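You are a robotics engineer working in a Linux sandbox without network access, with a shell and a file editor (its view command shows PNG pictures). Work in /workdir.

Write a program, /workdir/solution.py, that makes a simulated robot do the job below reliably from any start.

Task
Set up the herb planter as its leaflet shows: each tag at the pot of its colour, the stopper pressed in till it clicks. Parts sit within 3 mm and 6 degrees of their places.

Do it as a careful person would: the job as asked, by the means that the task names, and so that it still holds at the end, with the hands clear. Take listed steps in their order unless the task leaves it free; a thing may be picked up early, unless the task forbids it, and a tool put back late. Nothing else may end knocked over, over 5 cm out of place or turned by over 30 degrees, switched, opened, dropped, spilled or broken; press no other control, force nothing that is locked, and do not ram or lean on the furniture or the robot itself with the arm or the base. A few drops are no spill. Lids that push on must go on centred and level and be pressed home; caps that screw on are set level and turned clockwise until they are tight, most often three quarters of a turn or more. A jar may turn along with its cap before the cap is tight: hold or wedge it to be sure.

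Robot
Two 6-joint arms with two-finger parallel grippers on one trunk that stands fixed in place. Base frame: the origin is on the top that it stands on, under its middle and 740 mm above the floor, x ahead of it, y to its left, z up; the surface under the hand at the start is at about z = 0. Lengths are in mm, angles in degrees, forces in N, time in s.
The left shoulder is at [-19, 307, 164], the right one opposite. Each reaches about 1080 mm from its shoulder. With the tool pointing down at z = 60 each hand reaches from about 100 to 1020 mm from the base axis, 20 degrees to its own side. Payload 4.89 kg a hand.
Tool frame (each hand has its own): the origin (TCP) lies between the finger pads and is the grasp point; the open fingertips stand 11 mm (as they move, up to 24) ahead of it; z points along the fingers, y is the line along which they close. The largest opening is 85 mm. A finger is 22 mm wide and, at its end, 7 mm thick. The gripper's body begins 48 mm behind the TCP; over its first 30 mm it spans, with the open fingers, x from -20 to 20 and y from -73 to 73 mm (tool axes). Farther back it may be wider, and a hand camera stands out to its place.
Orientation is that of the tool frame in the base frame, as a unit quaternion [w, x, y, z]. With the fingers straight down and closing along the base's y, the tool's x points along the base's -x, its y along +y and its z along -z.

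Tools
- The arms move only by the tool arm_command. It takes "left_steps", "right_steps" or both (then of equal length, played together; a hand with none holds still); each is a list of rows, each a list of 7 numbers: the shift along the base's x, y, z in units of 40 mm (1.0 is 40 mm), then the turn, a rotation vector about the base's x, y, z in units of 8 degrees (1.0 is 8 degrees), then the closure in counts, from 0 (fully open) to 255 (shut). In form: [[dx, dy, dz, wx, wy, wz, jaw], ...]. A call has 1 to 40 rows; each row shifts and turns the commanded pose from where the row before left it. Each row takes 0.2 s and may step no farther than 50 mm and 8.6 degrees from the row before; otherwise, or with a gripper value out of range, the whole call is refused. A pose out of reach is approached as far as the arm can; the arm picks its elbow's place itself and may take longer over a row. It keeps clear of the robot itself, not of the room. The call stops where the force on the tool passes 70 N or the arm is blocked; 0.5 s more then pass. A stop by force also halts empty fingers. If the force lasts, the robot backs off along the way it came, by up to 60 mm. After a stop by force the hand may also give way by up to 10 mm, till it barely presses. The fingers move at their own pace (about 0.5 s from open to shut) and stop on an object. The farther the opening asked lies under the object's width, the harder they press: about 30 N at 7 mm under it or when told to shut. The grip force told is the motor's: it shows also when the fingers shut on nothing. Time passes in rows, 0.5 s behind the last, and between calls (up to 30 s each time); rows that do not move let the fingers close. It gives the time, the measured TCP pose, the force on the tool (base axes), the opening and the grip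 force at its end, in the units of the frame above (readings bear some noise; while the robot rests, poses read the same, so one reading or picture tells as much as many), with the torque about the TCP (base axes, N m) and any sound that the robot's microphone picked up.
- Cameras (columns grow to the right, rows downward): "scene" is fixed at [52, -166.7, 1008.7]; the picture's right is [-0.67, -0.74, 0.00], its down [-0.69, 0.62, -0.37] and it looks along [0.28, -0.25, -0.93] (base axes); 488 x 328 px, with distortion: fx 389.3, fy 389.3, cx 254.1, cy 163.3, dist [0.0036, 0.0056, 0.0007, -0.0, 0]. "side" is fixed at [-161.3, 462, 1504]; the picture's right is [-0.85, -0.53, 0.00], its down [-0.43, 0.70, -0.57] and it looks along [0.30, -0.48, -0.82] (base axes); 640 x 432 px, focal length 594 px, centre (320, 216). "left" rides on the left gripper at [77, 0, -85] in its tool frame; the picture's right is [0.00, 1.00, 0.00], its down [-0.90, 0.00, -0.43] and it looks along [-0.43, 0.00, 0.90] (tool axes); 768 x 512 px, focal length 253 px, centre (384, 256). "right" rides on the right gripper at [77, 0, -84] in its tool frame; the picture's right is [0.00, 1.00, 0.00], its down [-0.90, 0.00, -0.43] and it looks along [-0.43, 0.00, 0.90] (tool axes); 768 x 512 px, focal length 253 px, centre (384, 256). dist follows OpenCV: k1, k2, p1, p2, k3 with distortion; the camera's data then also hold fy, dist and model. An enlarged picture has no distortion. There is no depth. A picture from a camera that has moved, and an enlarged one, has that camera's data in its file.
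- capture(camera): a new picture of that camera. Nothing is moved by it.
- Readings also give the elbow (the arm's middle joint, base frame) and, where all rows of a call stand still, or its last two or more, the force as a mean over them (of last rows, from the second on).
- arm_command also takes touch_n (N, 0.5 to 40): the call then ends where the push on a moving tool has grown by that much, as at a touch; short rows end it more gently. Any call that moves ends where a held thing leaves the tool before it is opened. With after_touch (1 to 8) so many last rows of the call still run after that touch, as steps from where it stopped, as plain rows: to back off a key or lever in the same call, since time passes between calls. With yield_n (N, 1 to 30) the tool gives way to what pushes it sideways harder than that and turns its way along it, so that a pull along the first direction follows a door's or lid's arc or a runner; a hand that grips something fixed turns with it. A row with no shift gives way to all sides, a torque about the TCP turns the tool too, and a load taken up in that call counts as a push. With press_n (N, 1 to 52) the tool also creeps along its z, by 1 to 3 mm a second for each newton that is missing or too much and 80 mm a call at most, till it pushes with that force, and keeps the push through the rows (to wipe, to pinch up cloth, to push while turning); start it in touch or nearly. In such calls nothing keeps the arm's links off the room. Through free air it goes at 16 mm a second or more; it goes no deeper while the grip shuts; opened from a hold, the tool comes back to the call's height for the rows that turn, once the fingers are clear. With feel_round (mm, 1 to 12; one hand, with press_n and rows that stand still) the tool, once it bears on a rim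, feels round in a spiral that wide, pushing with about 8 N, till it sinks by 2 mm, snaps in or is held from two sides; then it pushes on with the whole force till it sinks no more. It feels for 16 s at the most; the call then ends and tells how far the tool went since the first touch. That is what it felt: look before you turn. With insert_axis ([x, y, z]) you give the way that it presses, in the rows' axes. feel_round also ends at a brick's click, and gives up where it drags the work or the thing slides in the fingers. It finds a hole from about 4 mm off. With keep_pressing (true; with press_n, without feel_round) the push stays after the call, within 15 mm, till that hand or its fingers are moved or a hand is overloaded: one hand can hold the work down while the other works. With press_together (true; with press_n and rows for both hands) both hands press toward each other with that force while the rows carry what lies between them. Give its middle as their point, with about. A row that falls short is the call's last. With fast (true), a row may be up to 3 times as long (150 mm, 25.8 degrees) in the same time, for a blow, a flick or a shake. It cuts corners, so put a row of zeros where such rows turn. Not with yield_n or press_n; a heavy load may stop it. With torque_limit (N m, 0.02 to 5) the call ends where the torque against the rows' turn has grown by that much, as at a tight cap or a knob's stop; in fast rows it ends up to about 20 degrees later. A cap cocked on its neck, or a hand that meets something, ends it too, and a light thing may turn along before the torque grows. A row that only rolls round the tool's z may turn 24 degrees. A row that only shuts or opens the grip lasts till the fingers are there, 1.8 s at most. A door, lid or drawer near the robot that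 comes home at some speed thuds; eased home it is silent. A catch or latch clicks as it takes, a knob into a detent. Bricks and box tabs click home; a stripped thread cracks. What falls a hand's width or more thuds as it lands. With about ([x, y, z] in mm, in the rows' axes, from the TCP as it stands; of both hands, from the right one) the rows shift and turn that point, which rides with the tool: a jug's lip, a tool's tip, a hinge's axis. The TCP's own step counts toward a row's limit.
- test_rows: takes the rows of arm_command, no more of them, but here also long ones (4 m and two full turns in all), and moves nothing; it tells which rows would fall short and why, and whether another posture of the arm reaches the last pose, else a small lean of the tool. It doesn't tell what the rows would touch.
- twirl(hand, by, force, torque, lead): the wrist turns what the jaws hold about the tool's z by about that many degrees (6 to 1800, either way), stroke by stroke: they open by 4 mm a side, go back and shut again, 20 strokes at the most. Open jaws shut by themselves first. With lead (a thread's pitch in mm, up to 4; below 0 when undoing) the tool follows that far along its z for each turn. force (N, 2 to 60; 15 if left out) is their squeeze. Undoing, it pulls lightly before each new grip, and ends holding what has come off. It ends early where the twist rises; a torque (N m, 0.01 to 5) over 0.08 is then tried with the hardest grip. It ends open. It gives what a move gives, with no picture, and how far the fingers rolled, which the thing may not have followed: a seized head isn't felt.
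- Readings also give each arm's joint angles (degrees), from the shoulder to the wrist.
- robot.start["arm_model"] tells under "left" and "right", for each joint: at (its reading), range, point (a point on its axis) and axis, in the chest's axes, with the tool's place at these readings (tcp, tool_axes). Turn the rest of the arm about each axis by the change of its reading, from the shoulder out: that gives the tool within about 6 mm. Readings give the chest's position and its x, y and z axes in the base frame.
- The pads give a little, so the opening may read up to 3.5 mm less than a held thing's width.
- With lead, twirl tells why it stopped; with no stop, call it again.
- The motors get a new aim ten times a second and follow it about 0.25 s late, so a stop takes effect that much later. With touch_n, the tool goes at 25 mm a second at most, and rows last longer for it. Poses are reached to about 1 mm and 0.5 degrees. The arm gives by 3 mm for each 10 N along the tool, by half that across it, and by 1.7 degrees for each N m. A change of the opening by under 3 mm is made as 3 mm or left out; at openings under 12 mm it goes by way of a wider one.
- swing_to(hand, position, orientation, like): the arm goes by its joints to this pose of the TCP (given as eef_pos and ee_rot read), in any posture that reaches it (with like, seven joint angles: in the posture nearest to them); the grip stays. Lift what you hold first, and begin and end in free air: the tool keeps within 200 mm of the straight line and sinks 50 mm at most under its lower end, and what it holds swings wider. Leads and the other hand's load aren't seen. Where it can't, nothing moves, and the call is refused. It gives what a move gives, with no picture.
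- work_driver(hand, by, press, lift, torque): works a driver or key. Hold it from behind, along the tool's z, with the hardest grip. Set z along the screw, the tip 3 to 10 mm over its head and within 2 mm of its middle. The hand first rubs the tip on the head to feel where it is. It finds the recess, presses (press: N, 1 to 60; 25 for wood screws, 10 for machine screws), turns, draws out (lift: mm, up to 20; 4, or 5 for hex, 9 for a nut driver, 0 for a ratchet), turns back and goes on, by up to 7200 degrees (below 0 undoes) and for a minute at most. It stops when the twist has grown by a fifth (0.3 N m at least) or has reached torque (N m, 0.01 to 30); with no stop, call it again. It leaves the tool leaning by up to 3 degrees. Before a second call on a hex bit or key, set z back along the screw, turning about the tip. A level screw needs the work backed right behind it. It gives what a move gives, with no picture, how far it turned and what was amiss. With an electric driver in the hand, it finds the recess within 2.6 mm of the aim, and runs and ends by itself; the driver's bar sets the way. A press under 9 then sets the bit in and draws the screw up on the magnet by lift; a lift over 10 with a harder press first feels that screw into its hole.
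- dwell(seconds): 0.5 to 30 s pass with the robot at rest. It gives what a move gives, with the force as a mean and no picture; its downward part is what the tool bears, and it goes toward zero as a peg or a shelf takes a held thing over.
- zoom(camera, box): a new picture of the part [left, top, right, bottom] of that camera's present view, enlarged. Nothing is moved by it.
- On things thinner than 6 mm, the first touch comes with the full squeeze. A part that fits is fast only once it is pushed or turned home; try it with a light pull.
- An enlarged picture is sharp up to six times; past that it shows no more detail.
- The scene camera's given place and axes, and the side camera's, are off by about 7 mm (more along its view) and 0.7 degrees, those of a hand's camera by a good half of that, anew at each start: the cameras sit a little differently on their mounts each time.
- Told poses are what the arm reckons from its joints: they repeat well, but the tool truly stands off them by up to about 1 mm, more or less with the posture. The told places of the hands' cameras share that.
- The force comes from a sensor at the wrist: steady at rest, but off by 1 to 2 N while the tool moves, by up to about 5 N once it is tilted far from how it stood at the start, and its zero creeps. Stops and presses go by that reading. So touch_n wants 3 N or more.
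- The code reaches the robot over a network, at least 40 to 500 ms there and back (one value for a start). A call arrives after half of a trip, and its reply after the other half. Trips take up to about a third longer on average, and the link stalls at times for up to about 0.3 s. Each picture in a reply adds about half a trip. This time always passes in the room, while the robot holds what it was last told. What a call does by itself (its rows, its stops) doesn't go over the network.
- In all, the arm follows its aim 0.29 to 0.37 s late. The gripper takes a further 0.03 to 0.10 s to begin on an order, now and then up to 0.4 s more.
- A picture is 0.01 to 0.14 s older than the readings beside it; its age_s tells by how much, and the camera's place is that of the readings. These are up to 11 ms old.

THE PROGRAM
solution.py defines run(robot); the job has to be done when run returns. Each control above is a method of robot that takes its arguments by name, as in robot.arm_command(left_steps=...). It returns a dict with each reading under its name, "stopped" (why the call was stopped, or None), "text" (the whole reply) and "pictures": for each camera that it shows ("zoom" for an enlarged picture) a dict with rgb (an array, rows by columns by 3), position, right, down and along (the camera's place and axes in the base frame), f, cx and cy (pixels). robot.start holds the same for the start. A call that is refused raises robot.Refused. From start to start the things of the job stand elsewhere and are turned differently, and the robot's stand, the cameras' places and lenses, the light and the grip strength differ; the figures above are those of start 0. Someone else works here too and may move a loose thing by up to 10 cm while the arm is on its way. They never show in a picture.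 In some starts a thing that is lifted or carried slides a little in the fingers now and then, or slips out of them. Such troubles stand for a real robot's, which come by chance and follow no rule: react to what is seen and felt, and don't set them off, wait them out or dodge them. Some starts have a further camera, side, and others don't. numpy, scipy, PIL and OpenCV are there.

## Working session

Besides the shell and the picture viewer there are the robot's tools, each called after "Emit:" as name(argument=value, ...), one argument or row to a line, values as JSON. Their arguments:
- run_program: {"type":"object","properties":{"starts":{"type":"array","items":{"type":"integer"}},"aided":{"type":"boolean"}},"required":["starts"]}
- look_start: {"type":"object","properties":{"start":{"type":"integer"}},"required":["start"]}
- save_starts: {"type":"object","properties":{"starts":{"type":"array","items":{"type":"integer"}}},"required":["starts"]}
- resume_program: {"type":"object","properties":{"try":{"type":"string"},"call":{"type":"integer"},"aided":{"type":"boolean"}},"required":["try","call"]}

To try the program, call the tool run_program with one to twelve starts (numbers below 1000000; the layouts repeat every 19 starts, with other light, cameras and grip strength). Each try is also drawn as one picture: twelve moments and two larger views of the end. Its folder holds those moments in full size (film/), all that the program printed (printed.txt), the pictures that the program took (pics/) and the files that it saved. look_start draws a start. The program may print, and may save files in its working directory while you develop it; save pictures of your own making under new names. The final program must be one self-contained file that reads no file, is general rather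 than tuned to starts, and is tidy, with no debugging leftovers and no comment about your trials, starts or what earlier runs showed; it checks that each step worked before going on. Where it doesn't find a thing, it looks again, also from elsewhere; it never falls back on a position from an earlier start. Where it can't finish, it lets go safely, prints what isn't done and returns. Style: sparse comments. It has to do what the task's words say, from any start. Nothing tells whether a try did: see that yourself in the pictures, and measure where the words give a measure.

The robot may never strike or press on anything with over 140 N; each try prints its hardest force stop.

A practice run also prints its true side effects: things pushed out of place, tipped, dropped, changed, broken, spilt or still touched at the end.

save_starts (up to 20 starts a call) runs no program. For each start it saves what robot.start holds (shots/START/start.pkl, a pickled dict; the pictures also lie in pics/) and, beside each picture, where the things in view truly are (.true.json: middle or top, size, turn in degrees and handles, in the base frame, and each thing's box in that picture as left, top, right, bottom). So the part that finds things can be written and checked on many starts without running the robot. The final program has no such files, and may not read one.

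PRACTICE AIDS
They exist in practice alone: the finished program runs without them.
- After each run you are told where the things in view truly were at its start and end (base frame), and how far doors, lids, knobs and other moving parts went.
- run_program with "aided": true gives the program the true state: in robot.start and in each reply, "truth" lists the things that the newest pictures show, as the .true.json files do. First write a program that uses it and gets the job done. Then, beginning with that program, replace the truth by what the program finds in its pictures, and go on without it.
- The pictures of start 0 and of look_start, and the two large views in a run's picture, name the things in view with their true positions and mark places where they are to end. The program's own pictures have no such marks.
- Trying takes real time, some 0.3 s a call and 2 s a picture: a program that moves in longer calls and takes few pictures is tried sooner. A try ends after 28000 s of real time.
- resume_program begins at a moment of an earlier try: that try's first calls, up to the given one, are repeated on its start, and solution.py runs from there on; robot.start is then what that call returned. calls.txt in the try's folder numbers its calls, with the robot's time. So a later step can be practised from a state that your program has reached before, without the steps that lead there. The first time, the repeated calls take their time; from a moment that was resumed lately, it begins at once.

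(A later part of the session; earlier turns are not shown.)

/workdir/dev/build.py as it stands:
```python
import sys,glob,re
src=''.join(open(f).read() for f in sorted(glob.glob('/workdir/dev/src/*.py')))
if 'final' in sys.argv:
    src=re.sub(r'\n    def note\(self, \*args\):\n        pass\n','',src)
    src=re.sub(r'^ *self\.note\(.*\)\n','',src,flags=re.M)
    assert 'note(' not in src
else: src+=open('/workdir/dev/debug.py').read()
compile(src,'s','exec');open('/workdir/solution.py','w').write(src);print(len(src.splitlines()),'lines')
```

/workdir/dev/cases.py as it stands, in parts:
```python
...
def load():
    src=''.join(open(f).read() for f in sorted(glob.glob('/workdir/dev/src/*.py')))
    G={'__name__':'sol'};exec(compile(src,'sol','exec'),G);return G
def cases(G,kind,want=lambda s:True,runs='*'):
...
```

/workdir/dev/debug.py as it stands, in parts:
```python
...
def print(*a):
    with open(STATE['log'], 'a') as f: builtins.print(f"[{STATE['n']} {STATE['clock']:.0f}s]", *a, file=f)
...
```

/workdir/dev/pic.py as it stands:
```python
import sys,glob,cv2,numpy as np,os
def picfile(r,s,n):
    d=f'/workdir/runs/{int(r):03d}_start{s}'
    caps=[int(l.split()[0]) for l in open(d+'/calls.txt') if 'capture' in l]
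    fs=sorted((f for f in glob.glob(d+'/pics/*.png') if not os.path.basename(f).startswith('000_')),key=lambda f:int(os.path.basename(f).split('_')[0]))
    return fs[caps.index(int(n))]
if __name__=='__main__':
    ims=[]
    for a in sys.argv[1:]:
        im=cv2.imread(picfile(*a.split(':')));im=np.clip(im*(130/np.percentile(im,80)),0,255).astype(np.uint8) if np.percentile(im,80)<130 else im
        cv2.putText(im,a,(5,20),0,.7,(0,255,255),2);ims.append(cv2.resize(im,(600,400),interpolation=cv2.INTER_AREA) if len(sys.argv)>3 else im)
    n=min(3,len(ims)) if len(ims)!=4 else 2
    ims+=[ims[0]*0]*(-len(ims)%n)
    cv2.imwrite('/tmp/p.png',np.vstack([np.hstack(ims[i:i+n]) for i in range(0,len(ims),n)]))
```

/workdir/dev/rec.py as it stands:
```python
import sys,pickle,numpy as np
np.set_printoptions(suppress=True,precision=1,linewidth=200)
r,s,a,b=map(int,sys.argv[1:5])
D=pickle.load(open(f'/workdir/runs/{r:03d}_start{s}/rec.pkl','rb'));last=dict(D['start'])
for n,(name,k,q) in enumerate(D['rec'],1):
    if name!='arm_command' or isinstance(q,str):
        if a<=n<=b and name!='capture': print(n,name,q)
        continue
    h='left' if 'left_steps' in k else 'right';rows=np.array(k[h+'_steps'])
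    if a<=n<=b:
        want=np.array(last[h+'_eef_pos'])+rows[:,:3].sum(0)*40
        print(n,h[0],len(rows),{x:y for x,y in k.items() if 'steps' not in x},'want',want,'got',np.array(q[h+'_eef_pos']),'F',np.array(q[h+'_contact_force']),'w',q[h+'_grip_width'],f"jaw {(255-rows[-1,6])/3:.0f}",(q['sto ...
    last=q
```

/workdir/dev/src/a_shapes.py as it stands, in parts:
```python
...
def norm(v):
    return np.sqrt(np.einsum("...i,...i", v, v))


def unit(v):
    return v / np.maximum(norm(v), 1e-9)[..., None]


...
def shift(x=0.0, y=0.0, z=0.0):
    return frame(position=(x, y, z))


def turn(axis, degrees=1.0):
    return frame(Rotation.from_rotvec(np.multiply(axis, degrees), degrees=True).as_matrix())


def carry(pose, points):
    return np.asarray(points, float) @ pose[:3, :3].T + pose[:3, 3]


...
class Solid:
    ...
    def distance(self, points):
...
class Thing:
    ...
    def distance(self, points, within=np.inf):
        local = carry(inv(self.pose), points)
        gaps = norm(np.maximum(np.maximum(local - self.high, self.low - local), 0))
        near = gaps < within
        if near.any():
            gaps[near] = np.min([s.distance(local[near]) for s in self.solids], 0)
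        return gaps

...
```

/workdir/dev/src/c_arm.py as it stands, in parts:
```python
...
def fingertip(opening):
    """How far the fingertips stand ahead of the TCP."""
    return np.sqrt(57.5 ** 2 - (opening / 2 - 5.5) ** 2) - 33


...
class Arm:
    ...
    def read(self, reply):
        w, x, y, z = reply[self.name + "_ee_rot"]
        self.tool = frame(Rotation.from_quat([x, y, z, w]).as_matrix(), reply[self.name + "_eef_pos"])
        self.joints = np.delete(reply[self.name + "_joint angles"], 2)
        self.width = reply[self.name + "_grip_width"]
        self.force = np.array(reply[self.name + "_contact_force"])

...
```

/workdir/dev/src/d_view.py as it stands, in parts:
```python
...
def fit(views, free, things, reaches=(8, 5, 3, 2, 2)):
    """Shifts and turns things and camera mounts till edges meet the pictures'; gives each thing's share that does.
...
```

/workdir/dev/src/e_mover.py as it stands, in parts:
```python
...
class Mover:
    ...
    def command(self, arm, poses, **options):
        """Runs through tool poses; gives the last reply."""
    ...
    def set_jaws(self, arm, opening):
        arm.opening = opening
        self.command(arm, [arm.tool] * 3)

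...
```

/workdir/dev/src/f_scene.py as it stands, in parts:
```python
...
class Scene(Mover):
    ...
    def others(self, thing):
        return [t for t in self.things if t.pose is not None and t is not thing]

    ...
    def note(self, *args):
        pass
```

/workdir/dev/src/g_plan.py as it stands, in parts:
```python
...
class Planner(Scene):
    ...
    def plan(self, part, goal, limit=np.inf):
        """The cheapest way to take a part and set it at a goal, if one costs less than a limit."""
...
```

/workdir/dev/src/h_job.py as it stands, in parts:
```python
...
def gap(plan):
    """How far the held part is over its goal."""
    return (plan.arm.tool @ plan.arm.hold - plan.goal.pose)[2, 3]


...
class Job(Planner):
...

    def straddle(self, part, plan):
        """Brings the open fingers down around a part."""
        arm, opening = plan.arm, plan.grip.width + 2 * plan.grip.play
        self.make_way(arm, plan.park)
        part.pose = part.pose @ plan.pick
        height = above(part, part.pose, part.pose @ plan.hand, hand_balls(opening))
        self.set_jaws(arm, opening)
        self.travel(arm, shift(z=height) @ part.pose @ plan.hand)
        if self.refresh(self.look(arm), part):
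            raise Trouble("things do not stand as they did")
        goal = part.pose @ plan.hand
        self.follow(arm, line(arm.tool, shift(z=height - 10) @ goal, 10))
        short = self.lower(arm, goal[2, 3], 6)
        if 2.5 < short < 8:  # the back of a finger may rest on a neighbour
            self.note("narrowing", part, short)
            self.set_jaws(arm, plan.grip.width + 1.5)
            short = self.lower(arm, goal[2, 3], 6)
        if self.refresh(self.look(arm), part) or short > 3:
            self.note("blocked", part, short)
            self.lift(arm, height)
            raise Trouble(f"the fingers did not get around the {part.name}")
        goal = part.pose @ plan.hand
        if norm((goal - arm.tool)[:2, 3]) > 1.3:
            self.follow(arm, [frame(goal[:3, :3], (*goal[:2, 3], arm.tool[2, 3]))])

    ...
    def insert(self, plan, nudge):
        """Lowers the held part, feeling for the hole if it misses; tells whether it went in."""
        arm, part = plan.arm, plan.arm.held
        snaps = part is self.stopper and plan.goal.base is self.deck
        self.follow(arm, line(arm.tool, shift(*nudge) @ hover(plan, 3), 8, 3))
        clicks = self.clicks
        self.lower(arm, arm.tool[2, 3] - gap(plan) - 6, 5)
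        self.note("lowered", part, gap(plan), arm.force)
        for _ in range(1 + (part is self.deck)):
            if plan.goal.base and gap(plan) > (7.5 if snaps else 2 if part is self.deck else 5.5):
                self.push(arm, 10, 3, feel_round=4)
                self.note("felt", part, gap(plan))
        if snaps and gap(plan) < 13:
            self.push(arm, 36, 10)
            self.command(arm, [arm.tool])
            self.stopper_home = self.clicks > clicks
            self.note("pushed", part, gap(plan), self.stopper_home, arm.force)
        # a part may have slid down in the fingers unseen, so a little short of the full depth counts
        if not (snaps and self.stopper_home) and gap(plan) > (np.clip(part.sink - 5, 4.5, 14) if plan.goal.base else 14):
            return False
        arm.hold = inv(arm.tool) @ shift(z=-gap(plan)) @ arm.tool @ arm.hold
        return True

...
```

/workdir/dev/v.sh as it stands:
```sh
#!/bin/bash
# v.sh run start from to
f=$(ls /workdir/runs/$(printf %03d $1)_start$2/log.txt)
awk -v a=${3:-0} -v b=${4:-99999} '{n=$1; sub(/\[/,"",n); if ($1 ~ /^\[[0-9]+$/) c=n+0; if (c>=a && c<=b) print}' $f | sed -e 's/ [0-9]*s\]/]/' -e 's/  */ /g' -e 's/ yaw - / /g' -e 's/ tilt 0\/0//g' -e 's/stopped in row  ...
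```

```bash
cd /workdir && python dev/rec.py 21 56 212 218 | cut -c1-260; dev/v.sh 21 56 205 232 | grep -v identify; python dev/rec.py 21 42 33 39 | cut -c1-260; python dev/pic.py 21:56:218 21:58:153
```

```text
212 r 17 {} want [ 300. -524.   90.] got [ 300.1 -523.8   89.1] F [ 0.7  0.4 -0.4] w 44.9 jaw 45  
214 r 2 {} want [ 299.1 -525.2   80. ] got [ 299.1 -525.2   80.9] F [1.  0.4 0.1] w 44.9 jaw 45  
215 r 8 {'touch_n': 6} want [ 299.1 -525.2   59. ] got [ 299.4 -525.4   65.4] F [1.7 0.3 0.8] w 44.9 jaw 45 stopped in row 8 (right hand): the force on the to 
216 r 3 {} want [ 299.4 -525.4   65.4] got [ 299.5 -525.4   65.7] F [1.4 0.  0.4] w 42.0 jaw 41  
217 r 3 {'touch_n': 6} want [ 299.5 -525.4   59. ] got [ 299.5 -525.4   65.7] F [1.  0.9 1.2] w 42.0 jaw 41 stopped in row 3 (right hand): the force on the to 
[205] held thyme tag [0.83] [-0.1 0.2 -0.1 -0.1 0. 0. ] | err [0.9 -0.2 0. ] yaw -0.1 tilt 0/1 
[205] refresh deck 0.97 [433.5 -260.6 69.1] | err [0.5 -0.6 -0.9] yaw 0.1
[207] lowered thyme tag 0.1 [1.1 0.4 1.8]
[210] check thyme tag [0.92] [0.2 0.1 -0. 0.1 0.1 0.4] | err [0.4 -0.8 -0.2] yaw -0.6 | err [0.3 -0.6 -0.7] yaw 0.1
[210] PLAN basil tag right cost 1.7 lean -10 w40 hand [0. -2.9 54. ] to deck [400.3 -160.6 59.7]
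[213] refresh basil tag 0.73 [296.2 -525.7 27. ] | err [0.2 -0.7 -0. ] yaw -0.1
[215] narrowing basil tag 6.4
[218] refresh basil tag 0.79 [296.2 -525.7 27. ] | err [0.2 -0.7 -0. ] yaw 0.9
[218] blocked basil tag 6.7
[219] Fitting the basil tag: the fingers did not get around the basil tag
[225] check basil tag [0.77] [365.2 -104.5 -54.8 -0.1 -0.1 -170.9] | err [0.2 -0.9 -0. ] yaw 0.2 | err [0.3 -0.6 -0.7] yaw 0.1
[225] PLAN basil tag right cost 2.6 lean 10 w40 hand [0. 3.5 56.9] to deck [400.3 -160.6 59.7]
[228] refresh basil tag 0.80 [296.1 -525.9 27. ] | err [0.1 -0.9 -0. ] yaw 0.2
[230] narrowing basil tag 3.8
33 r 4 {} want [ 389.5 -215.5  120.9] got [ 388.1 -215.2  120.9] F [-1.  -0.3 -0.5] w 49.2 jaw 49  
35 r 23 {} want [ 319.3 -553.8  102.5] got [ 320.1 -554.3  102.6] F [0.1 0.7 2.2] w 49.2 jaw 49  
37 r 18 {} want [ 351.4 -559.8  102.5] got [ 351.3 -559.8  102.1] F [1.1 1.  1.6] w 49.2 jaw 49  
39 r 24 {} want [ 322.1 -571.8  109.9] got [ 321.9 -571.6  117.3] F [-0.7  1.   1.9] w 49.2 jaw 49  
```

View /tmp/p.png

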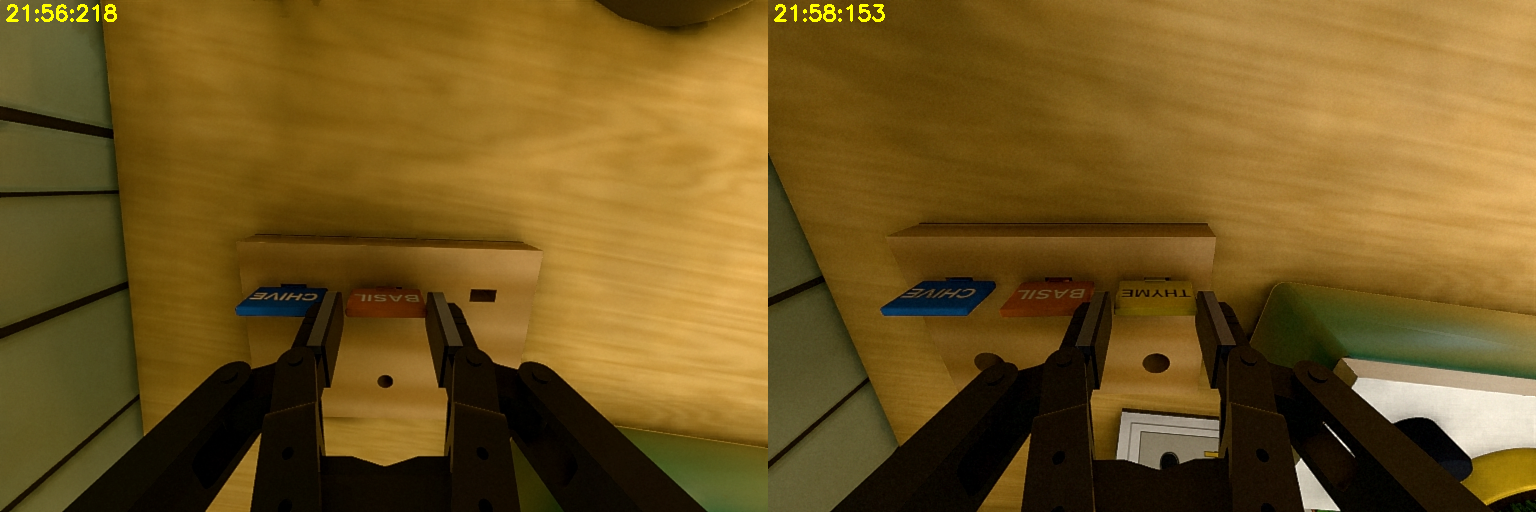

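```bash
cd /workdir && export OMP_NUM_THREADS=1 && python - <<'E'
import pickle
R=pickle.load(open('runs/021_start42/rec.pkl','rb'))['rec']
print(R[38][2]['text'][:900])
E
cat > /tmp/t10.py <<'E'
import sys; sys.path.insert(0,'/workdir/dev')
from cases import *
np.set_printoptions(suppress=True,precision=2,linewidth=200)
G=load();globals().update({k:G[k] for k in ('fit','shift','turn','Z','carry','inv','norm')})
for s,job,part,views in cases(G,'sight_held',lambda s:True,'0[12][189]'):
    arm=views[0].arm
    start, spin = arm.tool @ arm.hold, 0.01 if part.solids[0].is_round else 0.5
    axes = (start @ turn(Z, arm.grip.spin))[:3, :3]
    trials = [(0, start, ((0.2, 0.3, 0.2, 0.4, 0.2, spin), axes), (6, 4, 3, 2))]
    trials += [(0.1, shift(z=-drop) @ start, ((0.2, 0.3, 1, 0.4, 0.2, spin), axes), (6, 4, 3, 2)) for drop in (4, 8)]
    trials += [(0.2, start, ((0.4, 2, 2, 4, 0.5, spin), axes), (14, 9, 5, 3, 2, 2))]
    sh=[];er=[]
    for d,p,f,r in trials:
        part.pose=p;sh.append(fit(views,{part:f},job.others(None),r)[part]);er.append(part.centre-s['true']['centre'])
    sh=np.array(sh);e0=carry(start,part.middle)-s['true']['centre']
    if sh[0]<0.75 and sh[1:].max()>sh[0]+0.1 or norm(e0)>2.6: print(s['id'].ljust(10),part.name.ljust(10),arm.grip.spin,sh,'err0',e0.round(1),norm(np.array(er)).round(1))
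E
python /tmp/t10.py
```

```text
clock: 127.0
left_eef_pos: [347.6, 405.7, 574.2]
left_ee_rot: [0.0, -0.216, 0.976, 0.001]
left_contact_force: [0.4, -0.8, -1.3]
left_ft_torque: [0.12, 0.06, 0.01]
left_grip_width: 85.2
left_grasp_force: 0.0
left_joint angles: [-24.8, -19.9, 0.0, 69.7, 49.8, 90.1, 0.2]
left_elbow: [-68.2, 352.9, 564.0]
right_eef_pos: [321.9, -571.6, 117.3]
right_ee_rot: [0.23, 0.613, 0.731, -0.194]
right_contact_force: [-0.7, 1.0, 1.9]
right_ft_torque: [0.03, -0.1, 0.07]
right_grip_width: 49.2
right_grasp_force: 0.1
right_joint angles: [-37.6, -21.3, 0.0, 159.1, 165.1, 112.8, 36.7]
right_elbow: [-57.9, -320.1, 560.0]
right hand out of reach, approached as far as the arm can: row 23 (row 23: the arm would meet the robot's body; short by 8.0 mm and 0.0 degrees)
right joints allow a turn about the tool's z of: [130.0, -210.0]
chest position: [-0.2, -0.1, 164.1]
chest axes: [[1.0, 0.0, 0.0], [0.0, 1.0, 0.0], 
18:0:66    gauge tube 0 [0.56 0.38 0.41 0.71] err0 [-0.9  0.2 -0.2] [0.6 4.6 8.  0.5]
18:0:151   thyme tag  0 [0.42 0.31 0.26 0.66] err0 [-0.3  0.3 -0.7] [0.8 3.7 9.4 1.1]
18:0:153   thyme tag  0 [0.48 0.37 0.24 0.62] err0 [-0.3  0.3 -0.4] [0.5 3.6 8.2 1.9]
18:0:169   basil tag  0 [0.37 0.37 0.26 0.78] err0 [-0.6 -0.7 -0.1] [0.6 3.3 8.2 0.7]
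18:0:171   basil tag  0 [0.65 0.44 0.34 0.89] err0 [0.3 0.5 0. ] [0.8 3.9 8.1 1.5]
18:0:188   chive tag  0 [0.64 0.63 0.48 0.9 ] err0 [ 0.4 -0.  -0.4] [0.8 1.2 7.3 1.7]
18:40:111  basil pot  0 [0.69 0.58 0.57 0.91] err0 [ 3.5  2.  -0.2] [1.8 6.1 7.8 1.5]
18:40:113  basil pot  0 [0.47 0.57 0.57 0.92] err0 [4.6 2.9 0.2] [5.5 7.6 9.2 2.1]
18:41:44   stopper    0 [0.28 0.25 0.28 0.48] err0 [ 1.6 -1.1 -0.4] [1.7 3.8 8.8 1.5]
18:41:86   float      0 [0.37 0.46 0.23 0.61] err0 [-0.3  0.5 -0.3] [0.8 2.8 7.8 1.3]
18:41:118  chive pot  0 [0.71 0.86 0.49 0.85] err0 [-0.6  1.1  5.1] [5.1 2.4 2.  2.3]
18:41:120  chive pot  0 [0.7  0.89 0.49 0.89] err0 [-0.5  2.1  4.8] [5.3 2.7 2.5 2.8]
18:41:126  chive pot  0 [0.72 0.88 0.45 0.87] err0 [-0.5  2.3  4.7] [5.3 3.  3.6 2.8]
18:41:128  chive pot  0 [0.7  0.87 0.43 0.92] err0 [-0.5  3.   4.2] [4.9 3.  3.8 2.3]
18:41:134  chive pot  0 [0.74 0.85 0.39 0.9 ] err0 [-0.4  2.8  4.5] [5.1 3.4 3.3 2. ]
18:41:136  chive pot  0 [0.72 0.84 0.41 0.91] err0 [-0.4  2.6  4.1] [4.8 2.5 3.8 2. ]
18:41:142  chive pot  0 [0.74 0.84 0.44 0.84] err0 [0.1 2.1 3.9] [4.3 2.6 3.2 1. ]
18:41:144  chive pot  0 [0.73 0.83 0.4  0.9 ] err0 [-0.2  2.6  3.9] [4.4 2.9 3.6 2.1]
18:41:150  chive pot  0 [0.76 0.86 0.44 0.88] err0 [0.1 2.1 4.1] [4.6 2.4 3.  1.4]
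18:41:152  chive pot  0 [0.75 0.84 0.44 0.87] err0 [0.3 2.4 4.4] [4.9 3.1 3.2 2.4]
18:41:158  chive pot  0 [0.74 0.83 0.4  0.88] err0 [-0.2  3.3  4.4] [5.3 3.5 3.5 2.2]
18:41:160  chive pot  0 [0.75 0.83 0.38 0.88] err0 [-0.4  3.1  4.4] [5.2 3.5 3.6 2.4]
18:41:166  chive pot  0 [0.79 0.91 0.41 0.9 ] err0 [-1.1  1.7  3.5] [3.9 1.9 4.  1.1]
18:41:168  chive pot  0 [0.76 0.88 0.46 0.89] err0 [-0.9  2.   4.2] [4.6 2.8 3.3 1.6]
18:41:242  basil tag  0 [0.3  0.76 0.53 0.76] err0 [ 0.1 -0.2  3.4] [3.4 0.3 4.6 0.6]
18:41:244  basil tag  0 [0.68 0.77 0.49 0.87] err0 [ 0.9  0.4 -0.4] [1.  2.  8.3 2.9]
18:41:259  chive tag  90 [0.51 0.49 0.49 0.66] err0 [ 0.1 -1.   1.7] [2.  2.3 6.2 1.8]
18:41:261  chive tag  90 [0.73 0.73 0.69 0.85] err0 [-0.3 -1.9  1.3] [2.3 3.2 6.8 1.6]
19:42:37   deck       180 [0.45 0.96 0.38 0.98] err0 [-1.  -0.8  2.4] [2.1 1.  7.3 1. ]
19:42:98   stopper    0 [0.65 0.71 0.35 0.83] err0 [-0.7  0.2 -0.2] [0.6 2.2 7.8 1.4]
19:42:100  stopper    0 [0.61 0.75 0.35 0.88] err0 [-0.9  0.3 -0.2] [0.9 2.5 5.3 1.3]
19:42:118  gauge tube 0 [0.39 0.25 0.28 0.5 ] err0 [ 0.4 -0.1  0.2] [0.6 2.5 7.4 0.8]
19:42:138  float      0 [0.63 0.33 0.36 0.74] err0 [ 0.8 -0.6  0.3] [1.1 3.3 7.6 1.1]
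19:42:204  thyme tag  0 [0.54 0.36 0.27 0.72] err0 [0.6 0.1 0.2] [0.8 4.1 7.3 1.4]
19:42:240  chive tag  0 [0.49 0.43 0.22 0.69] err0 [-0.4 -0.   0.5] [0.7 3.6 7.6 1.4]
19:43:51   stopper    0 [0.35 0.25 0.22 0.59] err0 [-1.8 -1.7 -0. ] [2.4 4.4 8.6 1.7]
19:43:159  thyme tag  0 [0.58 0.62 0.32 0.77] err0 [-0.7  0.3  0.1] [0.5 0.4 8.4 0.2]
19:43:212  chive tag  90 [0.74 0.86 0.69 0.86] err0 [-0.1  0.2 -0.2] [0.4 4.2 8.2 1.6]
19:43:214  chive tag  90 [0.8  0.79 0.77 0.83] err0 [ 0.1  0.2 -3.9] [ 3.9  7.9 11.9  3.8]
19:45:44   stopper    0 [0.18 0.3  0.3  0.48] err0 [ 1.  -3.1 -0. ] [3.3 5.3 8.7 3.2]
19:45:46   stopper    0 [0.45 0.25 0.37 0.39] err0 [-0.3 -3.1  0.1] [3.1 4.7 8.5 3.1]
19:45:55   stopper    0 [0.41 0.43 0.24 0.38] err0 [-0.3 -2.5  1.3] [2.8 3.5 7.1 3.1]
19:45:57   stopper    0 [0.32 0.42 0.42 0.4 ] err0 [-0.4 -2.8  1.5] [3.3 3.8 6.8 3.3]
19:45:85   gauge tube 0 [0.29 0.42 0.35 0.75] err0 [ 0.   0.6 -0.6] [0.8 4.3 8.7 1.2]
19:45:104  float      0 [0.46 0.31 0.29 0.59] err0 [-0.3 -0.   0.1] [0.4 3.4 7.8 0.4]
19:45:171  thyme tag  0 [0.65 0.62 0.29 0.89] err0 [ 0.1  0.6 -0. ] [0.6 1.  7.3 1.9]
19:45:252  chive tag  90 [0.4  0.43 0.47 0.57] err0 [-0.1  0.7 -0.6] [0.9 4.5 8.5 1.4]
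19:46:44   stopper    0 [0.41 0.8  0.62 0.74] err0 [ 0.4 -0.  -0.1] [0.3 4.2 7.6 2.6]
19:46:46   stopper    0 [0.61 0.49 0.48 0.9 ] err0 [-1.   0.2 -3.8] [ 3.9  7.2 11.1  1.6]
19:46:64   gauge tube 0 [0.57 0.34 0.32 0.68] err0 [ 0.7 -0.5 -0.3] [0.8 3.3 8.7 1.1]
19:46:129  chive pot  0 [0.64 0.69 0.43 0.76] err0 [0.1 0.1 0.4] [0.5 0.1 5.2 1.6]
19:46:131  chive pot  0 [0.64 0.65 0.41 0.76] err0 [ 0.1  0.1 -0.2] [0.1 0.7 5.9 1.5]
19:46:210  chive tag  90 [0.73 0.75 0.68 0.86] err0 [ 0.3  0.3 -0.1] [0.4 3.9 8.  0.5]
19:55:27   deck       180 [0.51 0.85 0.45 0.92] err0 [-0.1  0.1  1.5] [1.3 1.2 5.9 1.4]
19:55:87   stopper    0 [0.33 0.57 0.35 0.41] err0 [ 1.3 -1.9  0. ] [2.4 5.9 8.3 2.6]
19:55:89   stopper    0 [0.55 0.31 0.38 0.58] err0 [ 1.2 -4.9 -4.1] [ 6.5 10.4 13.1  7.9]
19:55:105  stopper    0 [0.5  0.51 0.45 0.49] err0 [-0.3  0.3 -5.3] [ 5.4  8.8 11.3  7.3]
19:55:107  stopper    0 [0.64 0.73 0.67 0.81] err0 [ 0.3  0.1 -5.3] [ 5.4  8.1 11.3  5.9]
21:42:86   float      0 [0.53 0.42 0.38 0.66] err0 [ 0.5  1.1 -0.3] [1.2 4.4 8.8 0.7]
21:42:88   float      0 [0.43 0.3  0.33 0.71] err0 [1.1 1.1 0.3] [1.5 4.  8.2 0.8]
21:42:138  thyme pot  0 [0.61 0.63 0.51 0.8 ] err0 [-1.1 -0.5  0.1] [0.4 2.7 5.  0.4]
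21:42:157  thyme tag  0 [0.73 0.74 0.51 0.86] err0 [ 0.4  0.3 -0.5] [0.7 1.5 8.  2.3]
21:42:200  chive tag  90 [0.29 0.55 0.62 0.69] err0 [ 0.3  0.2 -0.2] [0.7 4.5 8.6 2.4]
21:42:202  chive tag  90 [0.75 0.76 0.68 0.79] err0 [ 0.8  0.4 -8.3] [ 8.4 11.9 16.1  8.1]
21:45:50   stopper    0 [0.41 0.26 0.22 0.67] err0 [-0.2  0.5 -0.5] [0.4 4.5 8.5 1.9]
21:45:93   gauge tube 0 [0.29 0.32 0.22 0.89] err0 [ 0.4 -1.1 -0.1] [1.5 4.1 8.  3.2]
21:45:95   gauge tube 0 [0.89 0.5  0.66 0.89] err0 [-0.2 -3.  -0.9] [3.2 5.4 9.2 3.1]
21:45:191  thyme tag  0 [0.64 0.43 0.24 0.79] err0 [-0.5  0.4 -0.2] [0.4 4.3 7.3 0.8]
21:45:212  basil tag  0 [0.65 0.28 0.36 0.86] err0 [-0.9 -0.3 -0.6] [1.3 4.  8.3 1.8]
21:46:54   stopper    0 [0.5  0.75 0.55 0.59] err0 [-0.5 -0.3  0.4] [0.6 3.2 6.5 1.6]
21:46:56   stopper    0 [0.84 0.6  0.48 0.9 ] err0 [-0.3  0.  -4. ] [ 3.9  7.6 11.7  2.4]
21:46:91   float      0 [0.56 0.59 0.48 0.68] err0 [-0.3 -0.4  0.1] [0.5 3.6 8.  0.7]
21:46:93   float      0 [0.62 0.56 0.47 0.72] err0 [ 0.3 -0.5  0.1] [0.4 3.6 8.  0.1]
21:46:210  chive tag  90 [0.62 0.65 0.45 0.78] err0 [ 0.8 -0.3  0.2] [0.7 1.8 6.9 0.8]
21:55:82   stopper    0 [0.26 0.57 0.65 0.61] err0 [ 0.6 -0.7  0.3] [0.9 5.1 6.6 2.7]
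21:55:84   stopper    0 [0.51 0.65 0.46 0.75] err0 [ 0.9 -0.8 -5.5] [ 5.6  9.4 12.9  3.2]
21:55:134  float      0 [0.64 0.46 0.36 0.78] err0 [ 0.4  0.3 -0.2] [0.6 3.4 8.3 0.7]
21:55:241  chive tag  90 [0.53 0.48 0.46 0.68] err0 [ 0.6 -0.4 -0.2] [0.8 4.2 8.1 0.7]
21:55:243  chive tag  90 [0.63 0.6  0.54 0.82] err0 [ 0.5 -0.8  0.3] [1.  3.8 7.8 0.7]
21:56:96   stopper    0 [0.47 0.37 0.21 0.58] err0 [1.4 1.1 0.8] [1.8 1.5 7.2 1.1]
21:56:134  float      0 [0.6  0.57 0.52 0.81] err0 [ 0.8 -0.4  0.5] [1.  2.5 7.5 0.8]
21:56:203  thyme tag  0 [0.64 0.65 0.3  0.85] err0 [ 0.4 -0.3 -0.2] [0.7 1.6 7.9 1.2]
21:56:250  basil tag  0 [0.72 0.83 0.82 0.89] err0 [-0.7  0.7  0.7] [1.7 2.4 3.7 1.3]
21:56:267  chive tag  0 [0.42 0.8  0.81 0.84] err0 [-0.2  0.1  4.2] [4.2 0.3 0.9 1.8]
21:58:170  thyme tag  0 [0.3  0.32 0.28 0.73] err0 [-0.6  1.  -0.6] [1.  3.9 8.9 2.3]
21:58:216  chive tag  90 [0.62 0.66 0.75 0.72] err0 [-0.3  2.8  0.5] [2.9 4.7 8.1 2. ]
```

```bash
cd /workdir && python - <<'E'
def sub(f,a,b,n=1):
    p='dev/src/'+f;s=open(p).read();assert s.count(a)>=1,(f,a);open(p,'w').write(s.replace(a,b) if n==0 else s.replace(a,b,n))
sub('h_job.py','''        trials += [(0.1, shift(z=-drop) @ start, ((0.2, 0.3, 1, 0.4, 0.2, spin), axes), (6, 4, 3, 2)) for drop in (4, 8)]
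''','''        if unit(view.eye - part.centre)[2] < 0.92:  # a slide does not show from straight above
            trials += [(0.12, shift(z=-drop) @ start, ((0.2, 0.3, 1, 0.4, 0.2, spin), axes), (6, 4, 3, 2)) for drop in (4, 8)]
''')
sub('h_job.py','gap(plan) - 6, 5)','gap(plan) - 9, 5)')
sub('h_job.py','''        if 2.5 < short < 8:  # the back of a finger may rest on a neighbour
            self.note("narrowing", part, short)
            self.set_jaws(arm, plan.grip.width + 1.5)
            short''','''        if 2.5 < short < 8.5:
            self.note("narrowing", part, short)
            self.edge_in(part, plan)
            short''')
sub('h_job.py','''    def straddle(''','''    def edge_in(self, part, plan):
        """Draws the open fingers in toward a part, most of all the one whose back may rest on a neighbour."""
        arm = plan.arm
        backs = carry(arm.tool, [(0, side * (arm.width / 2 + 12), fingertip(arm.width) - 8) for side in (1, -1)])
        gaps = np.min([t.distance(backs) for t in self.others(part)], 0)
        arm.opening = plan.grip.width + 1.5
        self.command(arm, [arm.tool @ shift(y=1.3 * np.sign(gaps[0] - gaps[1]))] * 4)

    def straddle(''')
sub('h_job.py','''        if norm((goal - arm.tool)[:2, 3]) > 1.3:''','''        if norm((goal - arm.tool)[:2, 3]) > 1.3 and arm.opening == opening:''')
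E
python dev/build.py; cat > dev/ok.py <<'E'
"""ok.py RUN: judge aided dev runs from the last truth in rec.pkl"""
import sys,glob,pickle,numpy as np
W={'planter deck':(0,0,70),'filler stopper':(-20,-106,81),'gauge tube':(21,-106,69),'gauge float':(21,-106,80),'orange basil pot':(9,100,80),'blue chive pot':(9,30,91),'yellow thyme pot':(9,-40,78),'orange basil tag':(-33,100,82),'blue chive tag':(-33,30,82),'yellow thyme tag':(-33,-40,82)}
for f in sorted(glob.glob(f'/workdir/runs/{int(sys.argv[1]):03d}_start*/rec.pkl')):
    R=pickle.load(open(f,'rb'));T={}
    for r in [R['start']]+[r for _,_,r in R['rec'] if isinstance(r,dict)]:
        t=r.get('truth') or []
        for x in (t['things'] if isinstance(t,dict) else t): T[x['name']]=x
    c=np.array(T['planter tank']['centre'])*(1,1,0)
    E={k:(np.linalg.norm(T[k]['centre']-c-w),T[k]['tilt']) for k,w in W.items()}
    print(f.split('/')[3],'tank',T['planter tank']['centre'],T['planter tank']['yaw'],'max err %.1f tilt %d'%tuple(np.max(list(E.values()),0)),{k:np.round(v,1).tolist() for k,v in E.items() if v[0]>2.5 or v[1]>3})
E
python dev/ok.py 21
```

```text
1773 lines
021_start42 tank [383.0, -210.0, 34.0] -90.0 max err 1.4 tilt 0 {}
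021_start45 tank [433.0, -260.0, 34.0] -90.0 max err 2.0 tilt 0 {}
021_start46 tank [433.0, -160.0, 34.0] -90.0 max err 1.4 tilt 0 {}
021_start55 tank [383.0, -110.0, 34.0] -90.0 max err 1.4 tilt 0 {}
021_start56 tank [433.0, -260.0, 34.0] -90.0 max err 1.0 tilt 0 {}
021_start58 tank [383.0, -210.0, 34.0] -90.0 max err 1.0 tilt 0 {}
```

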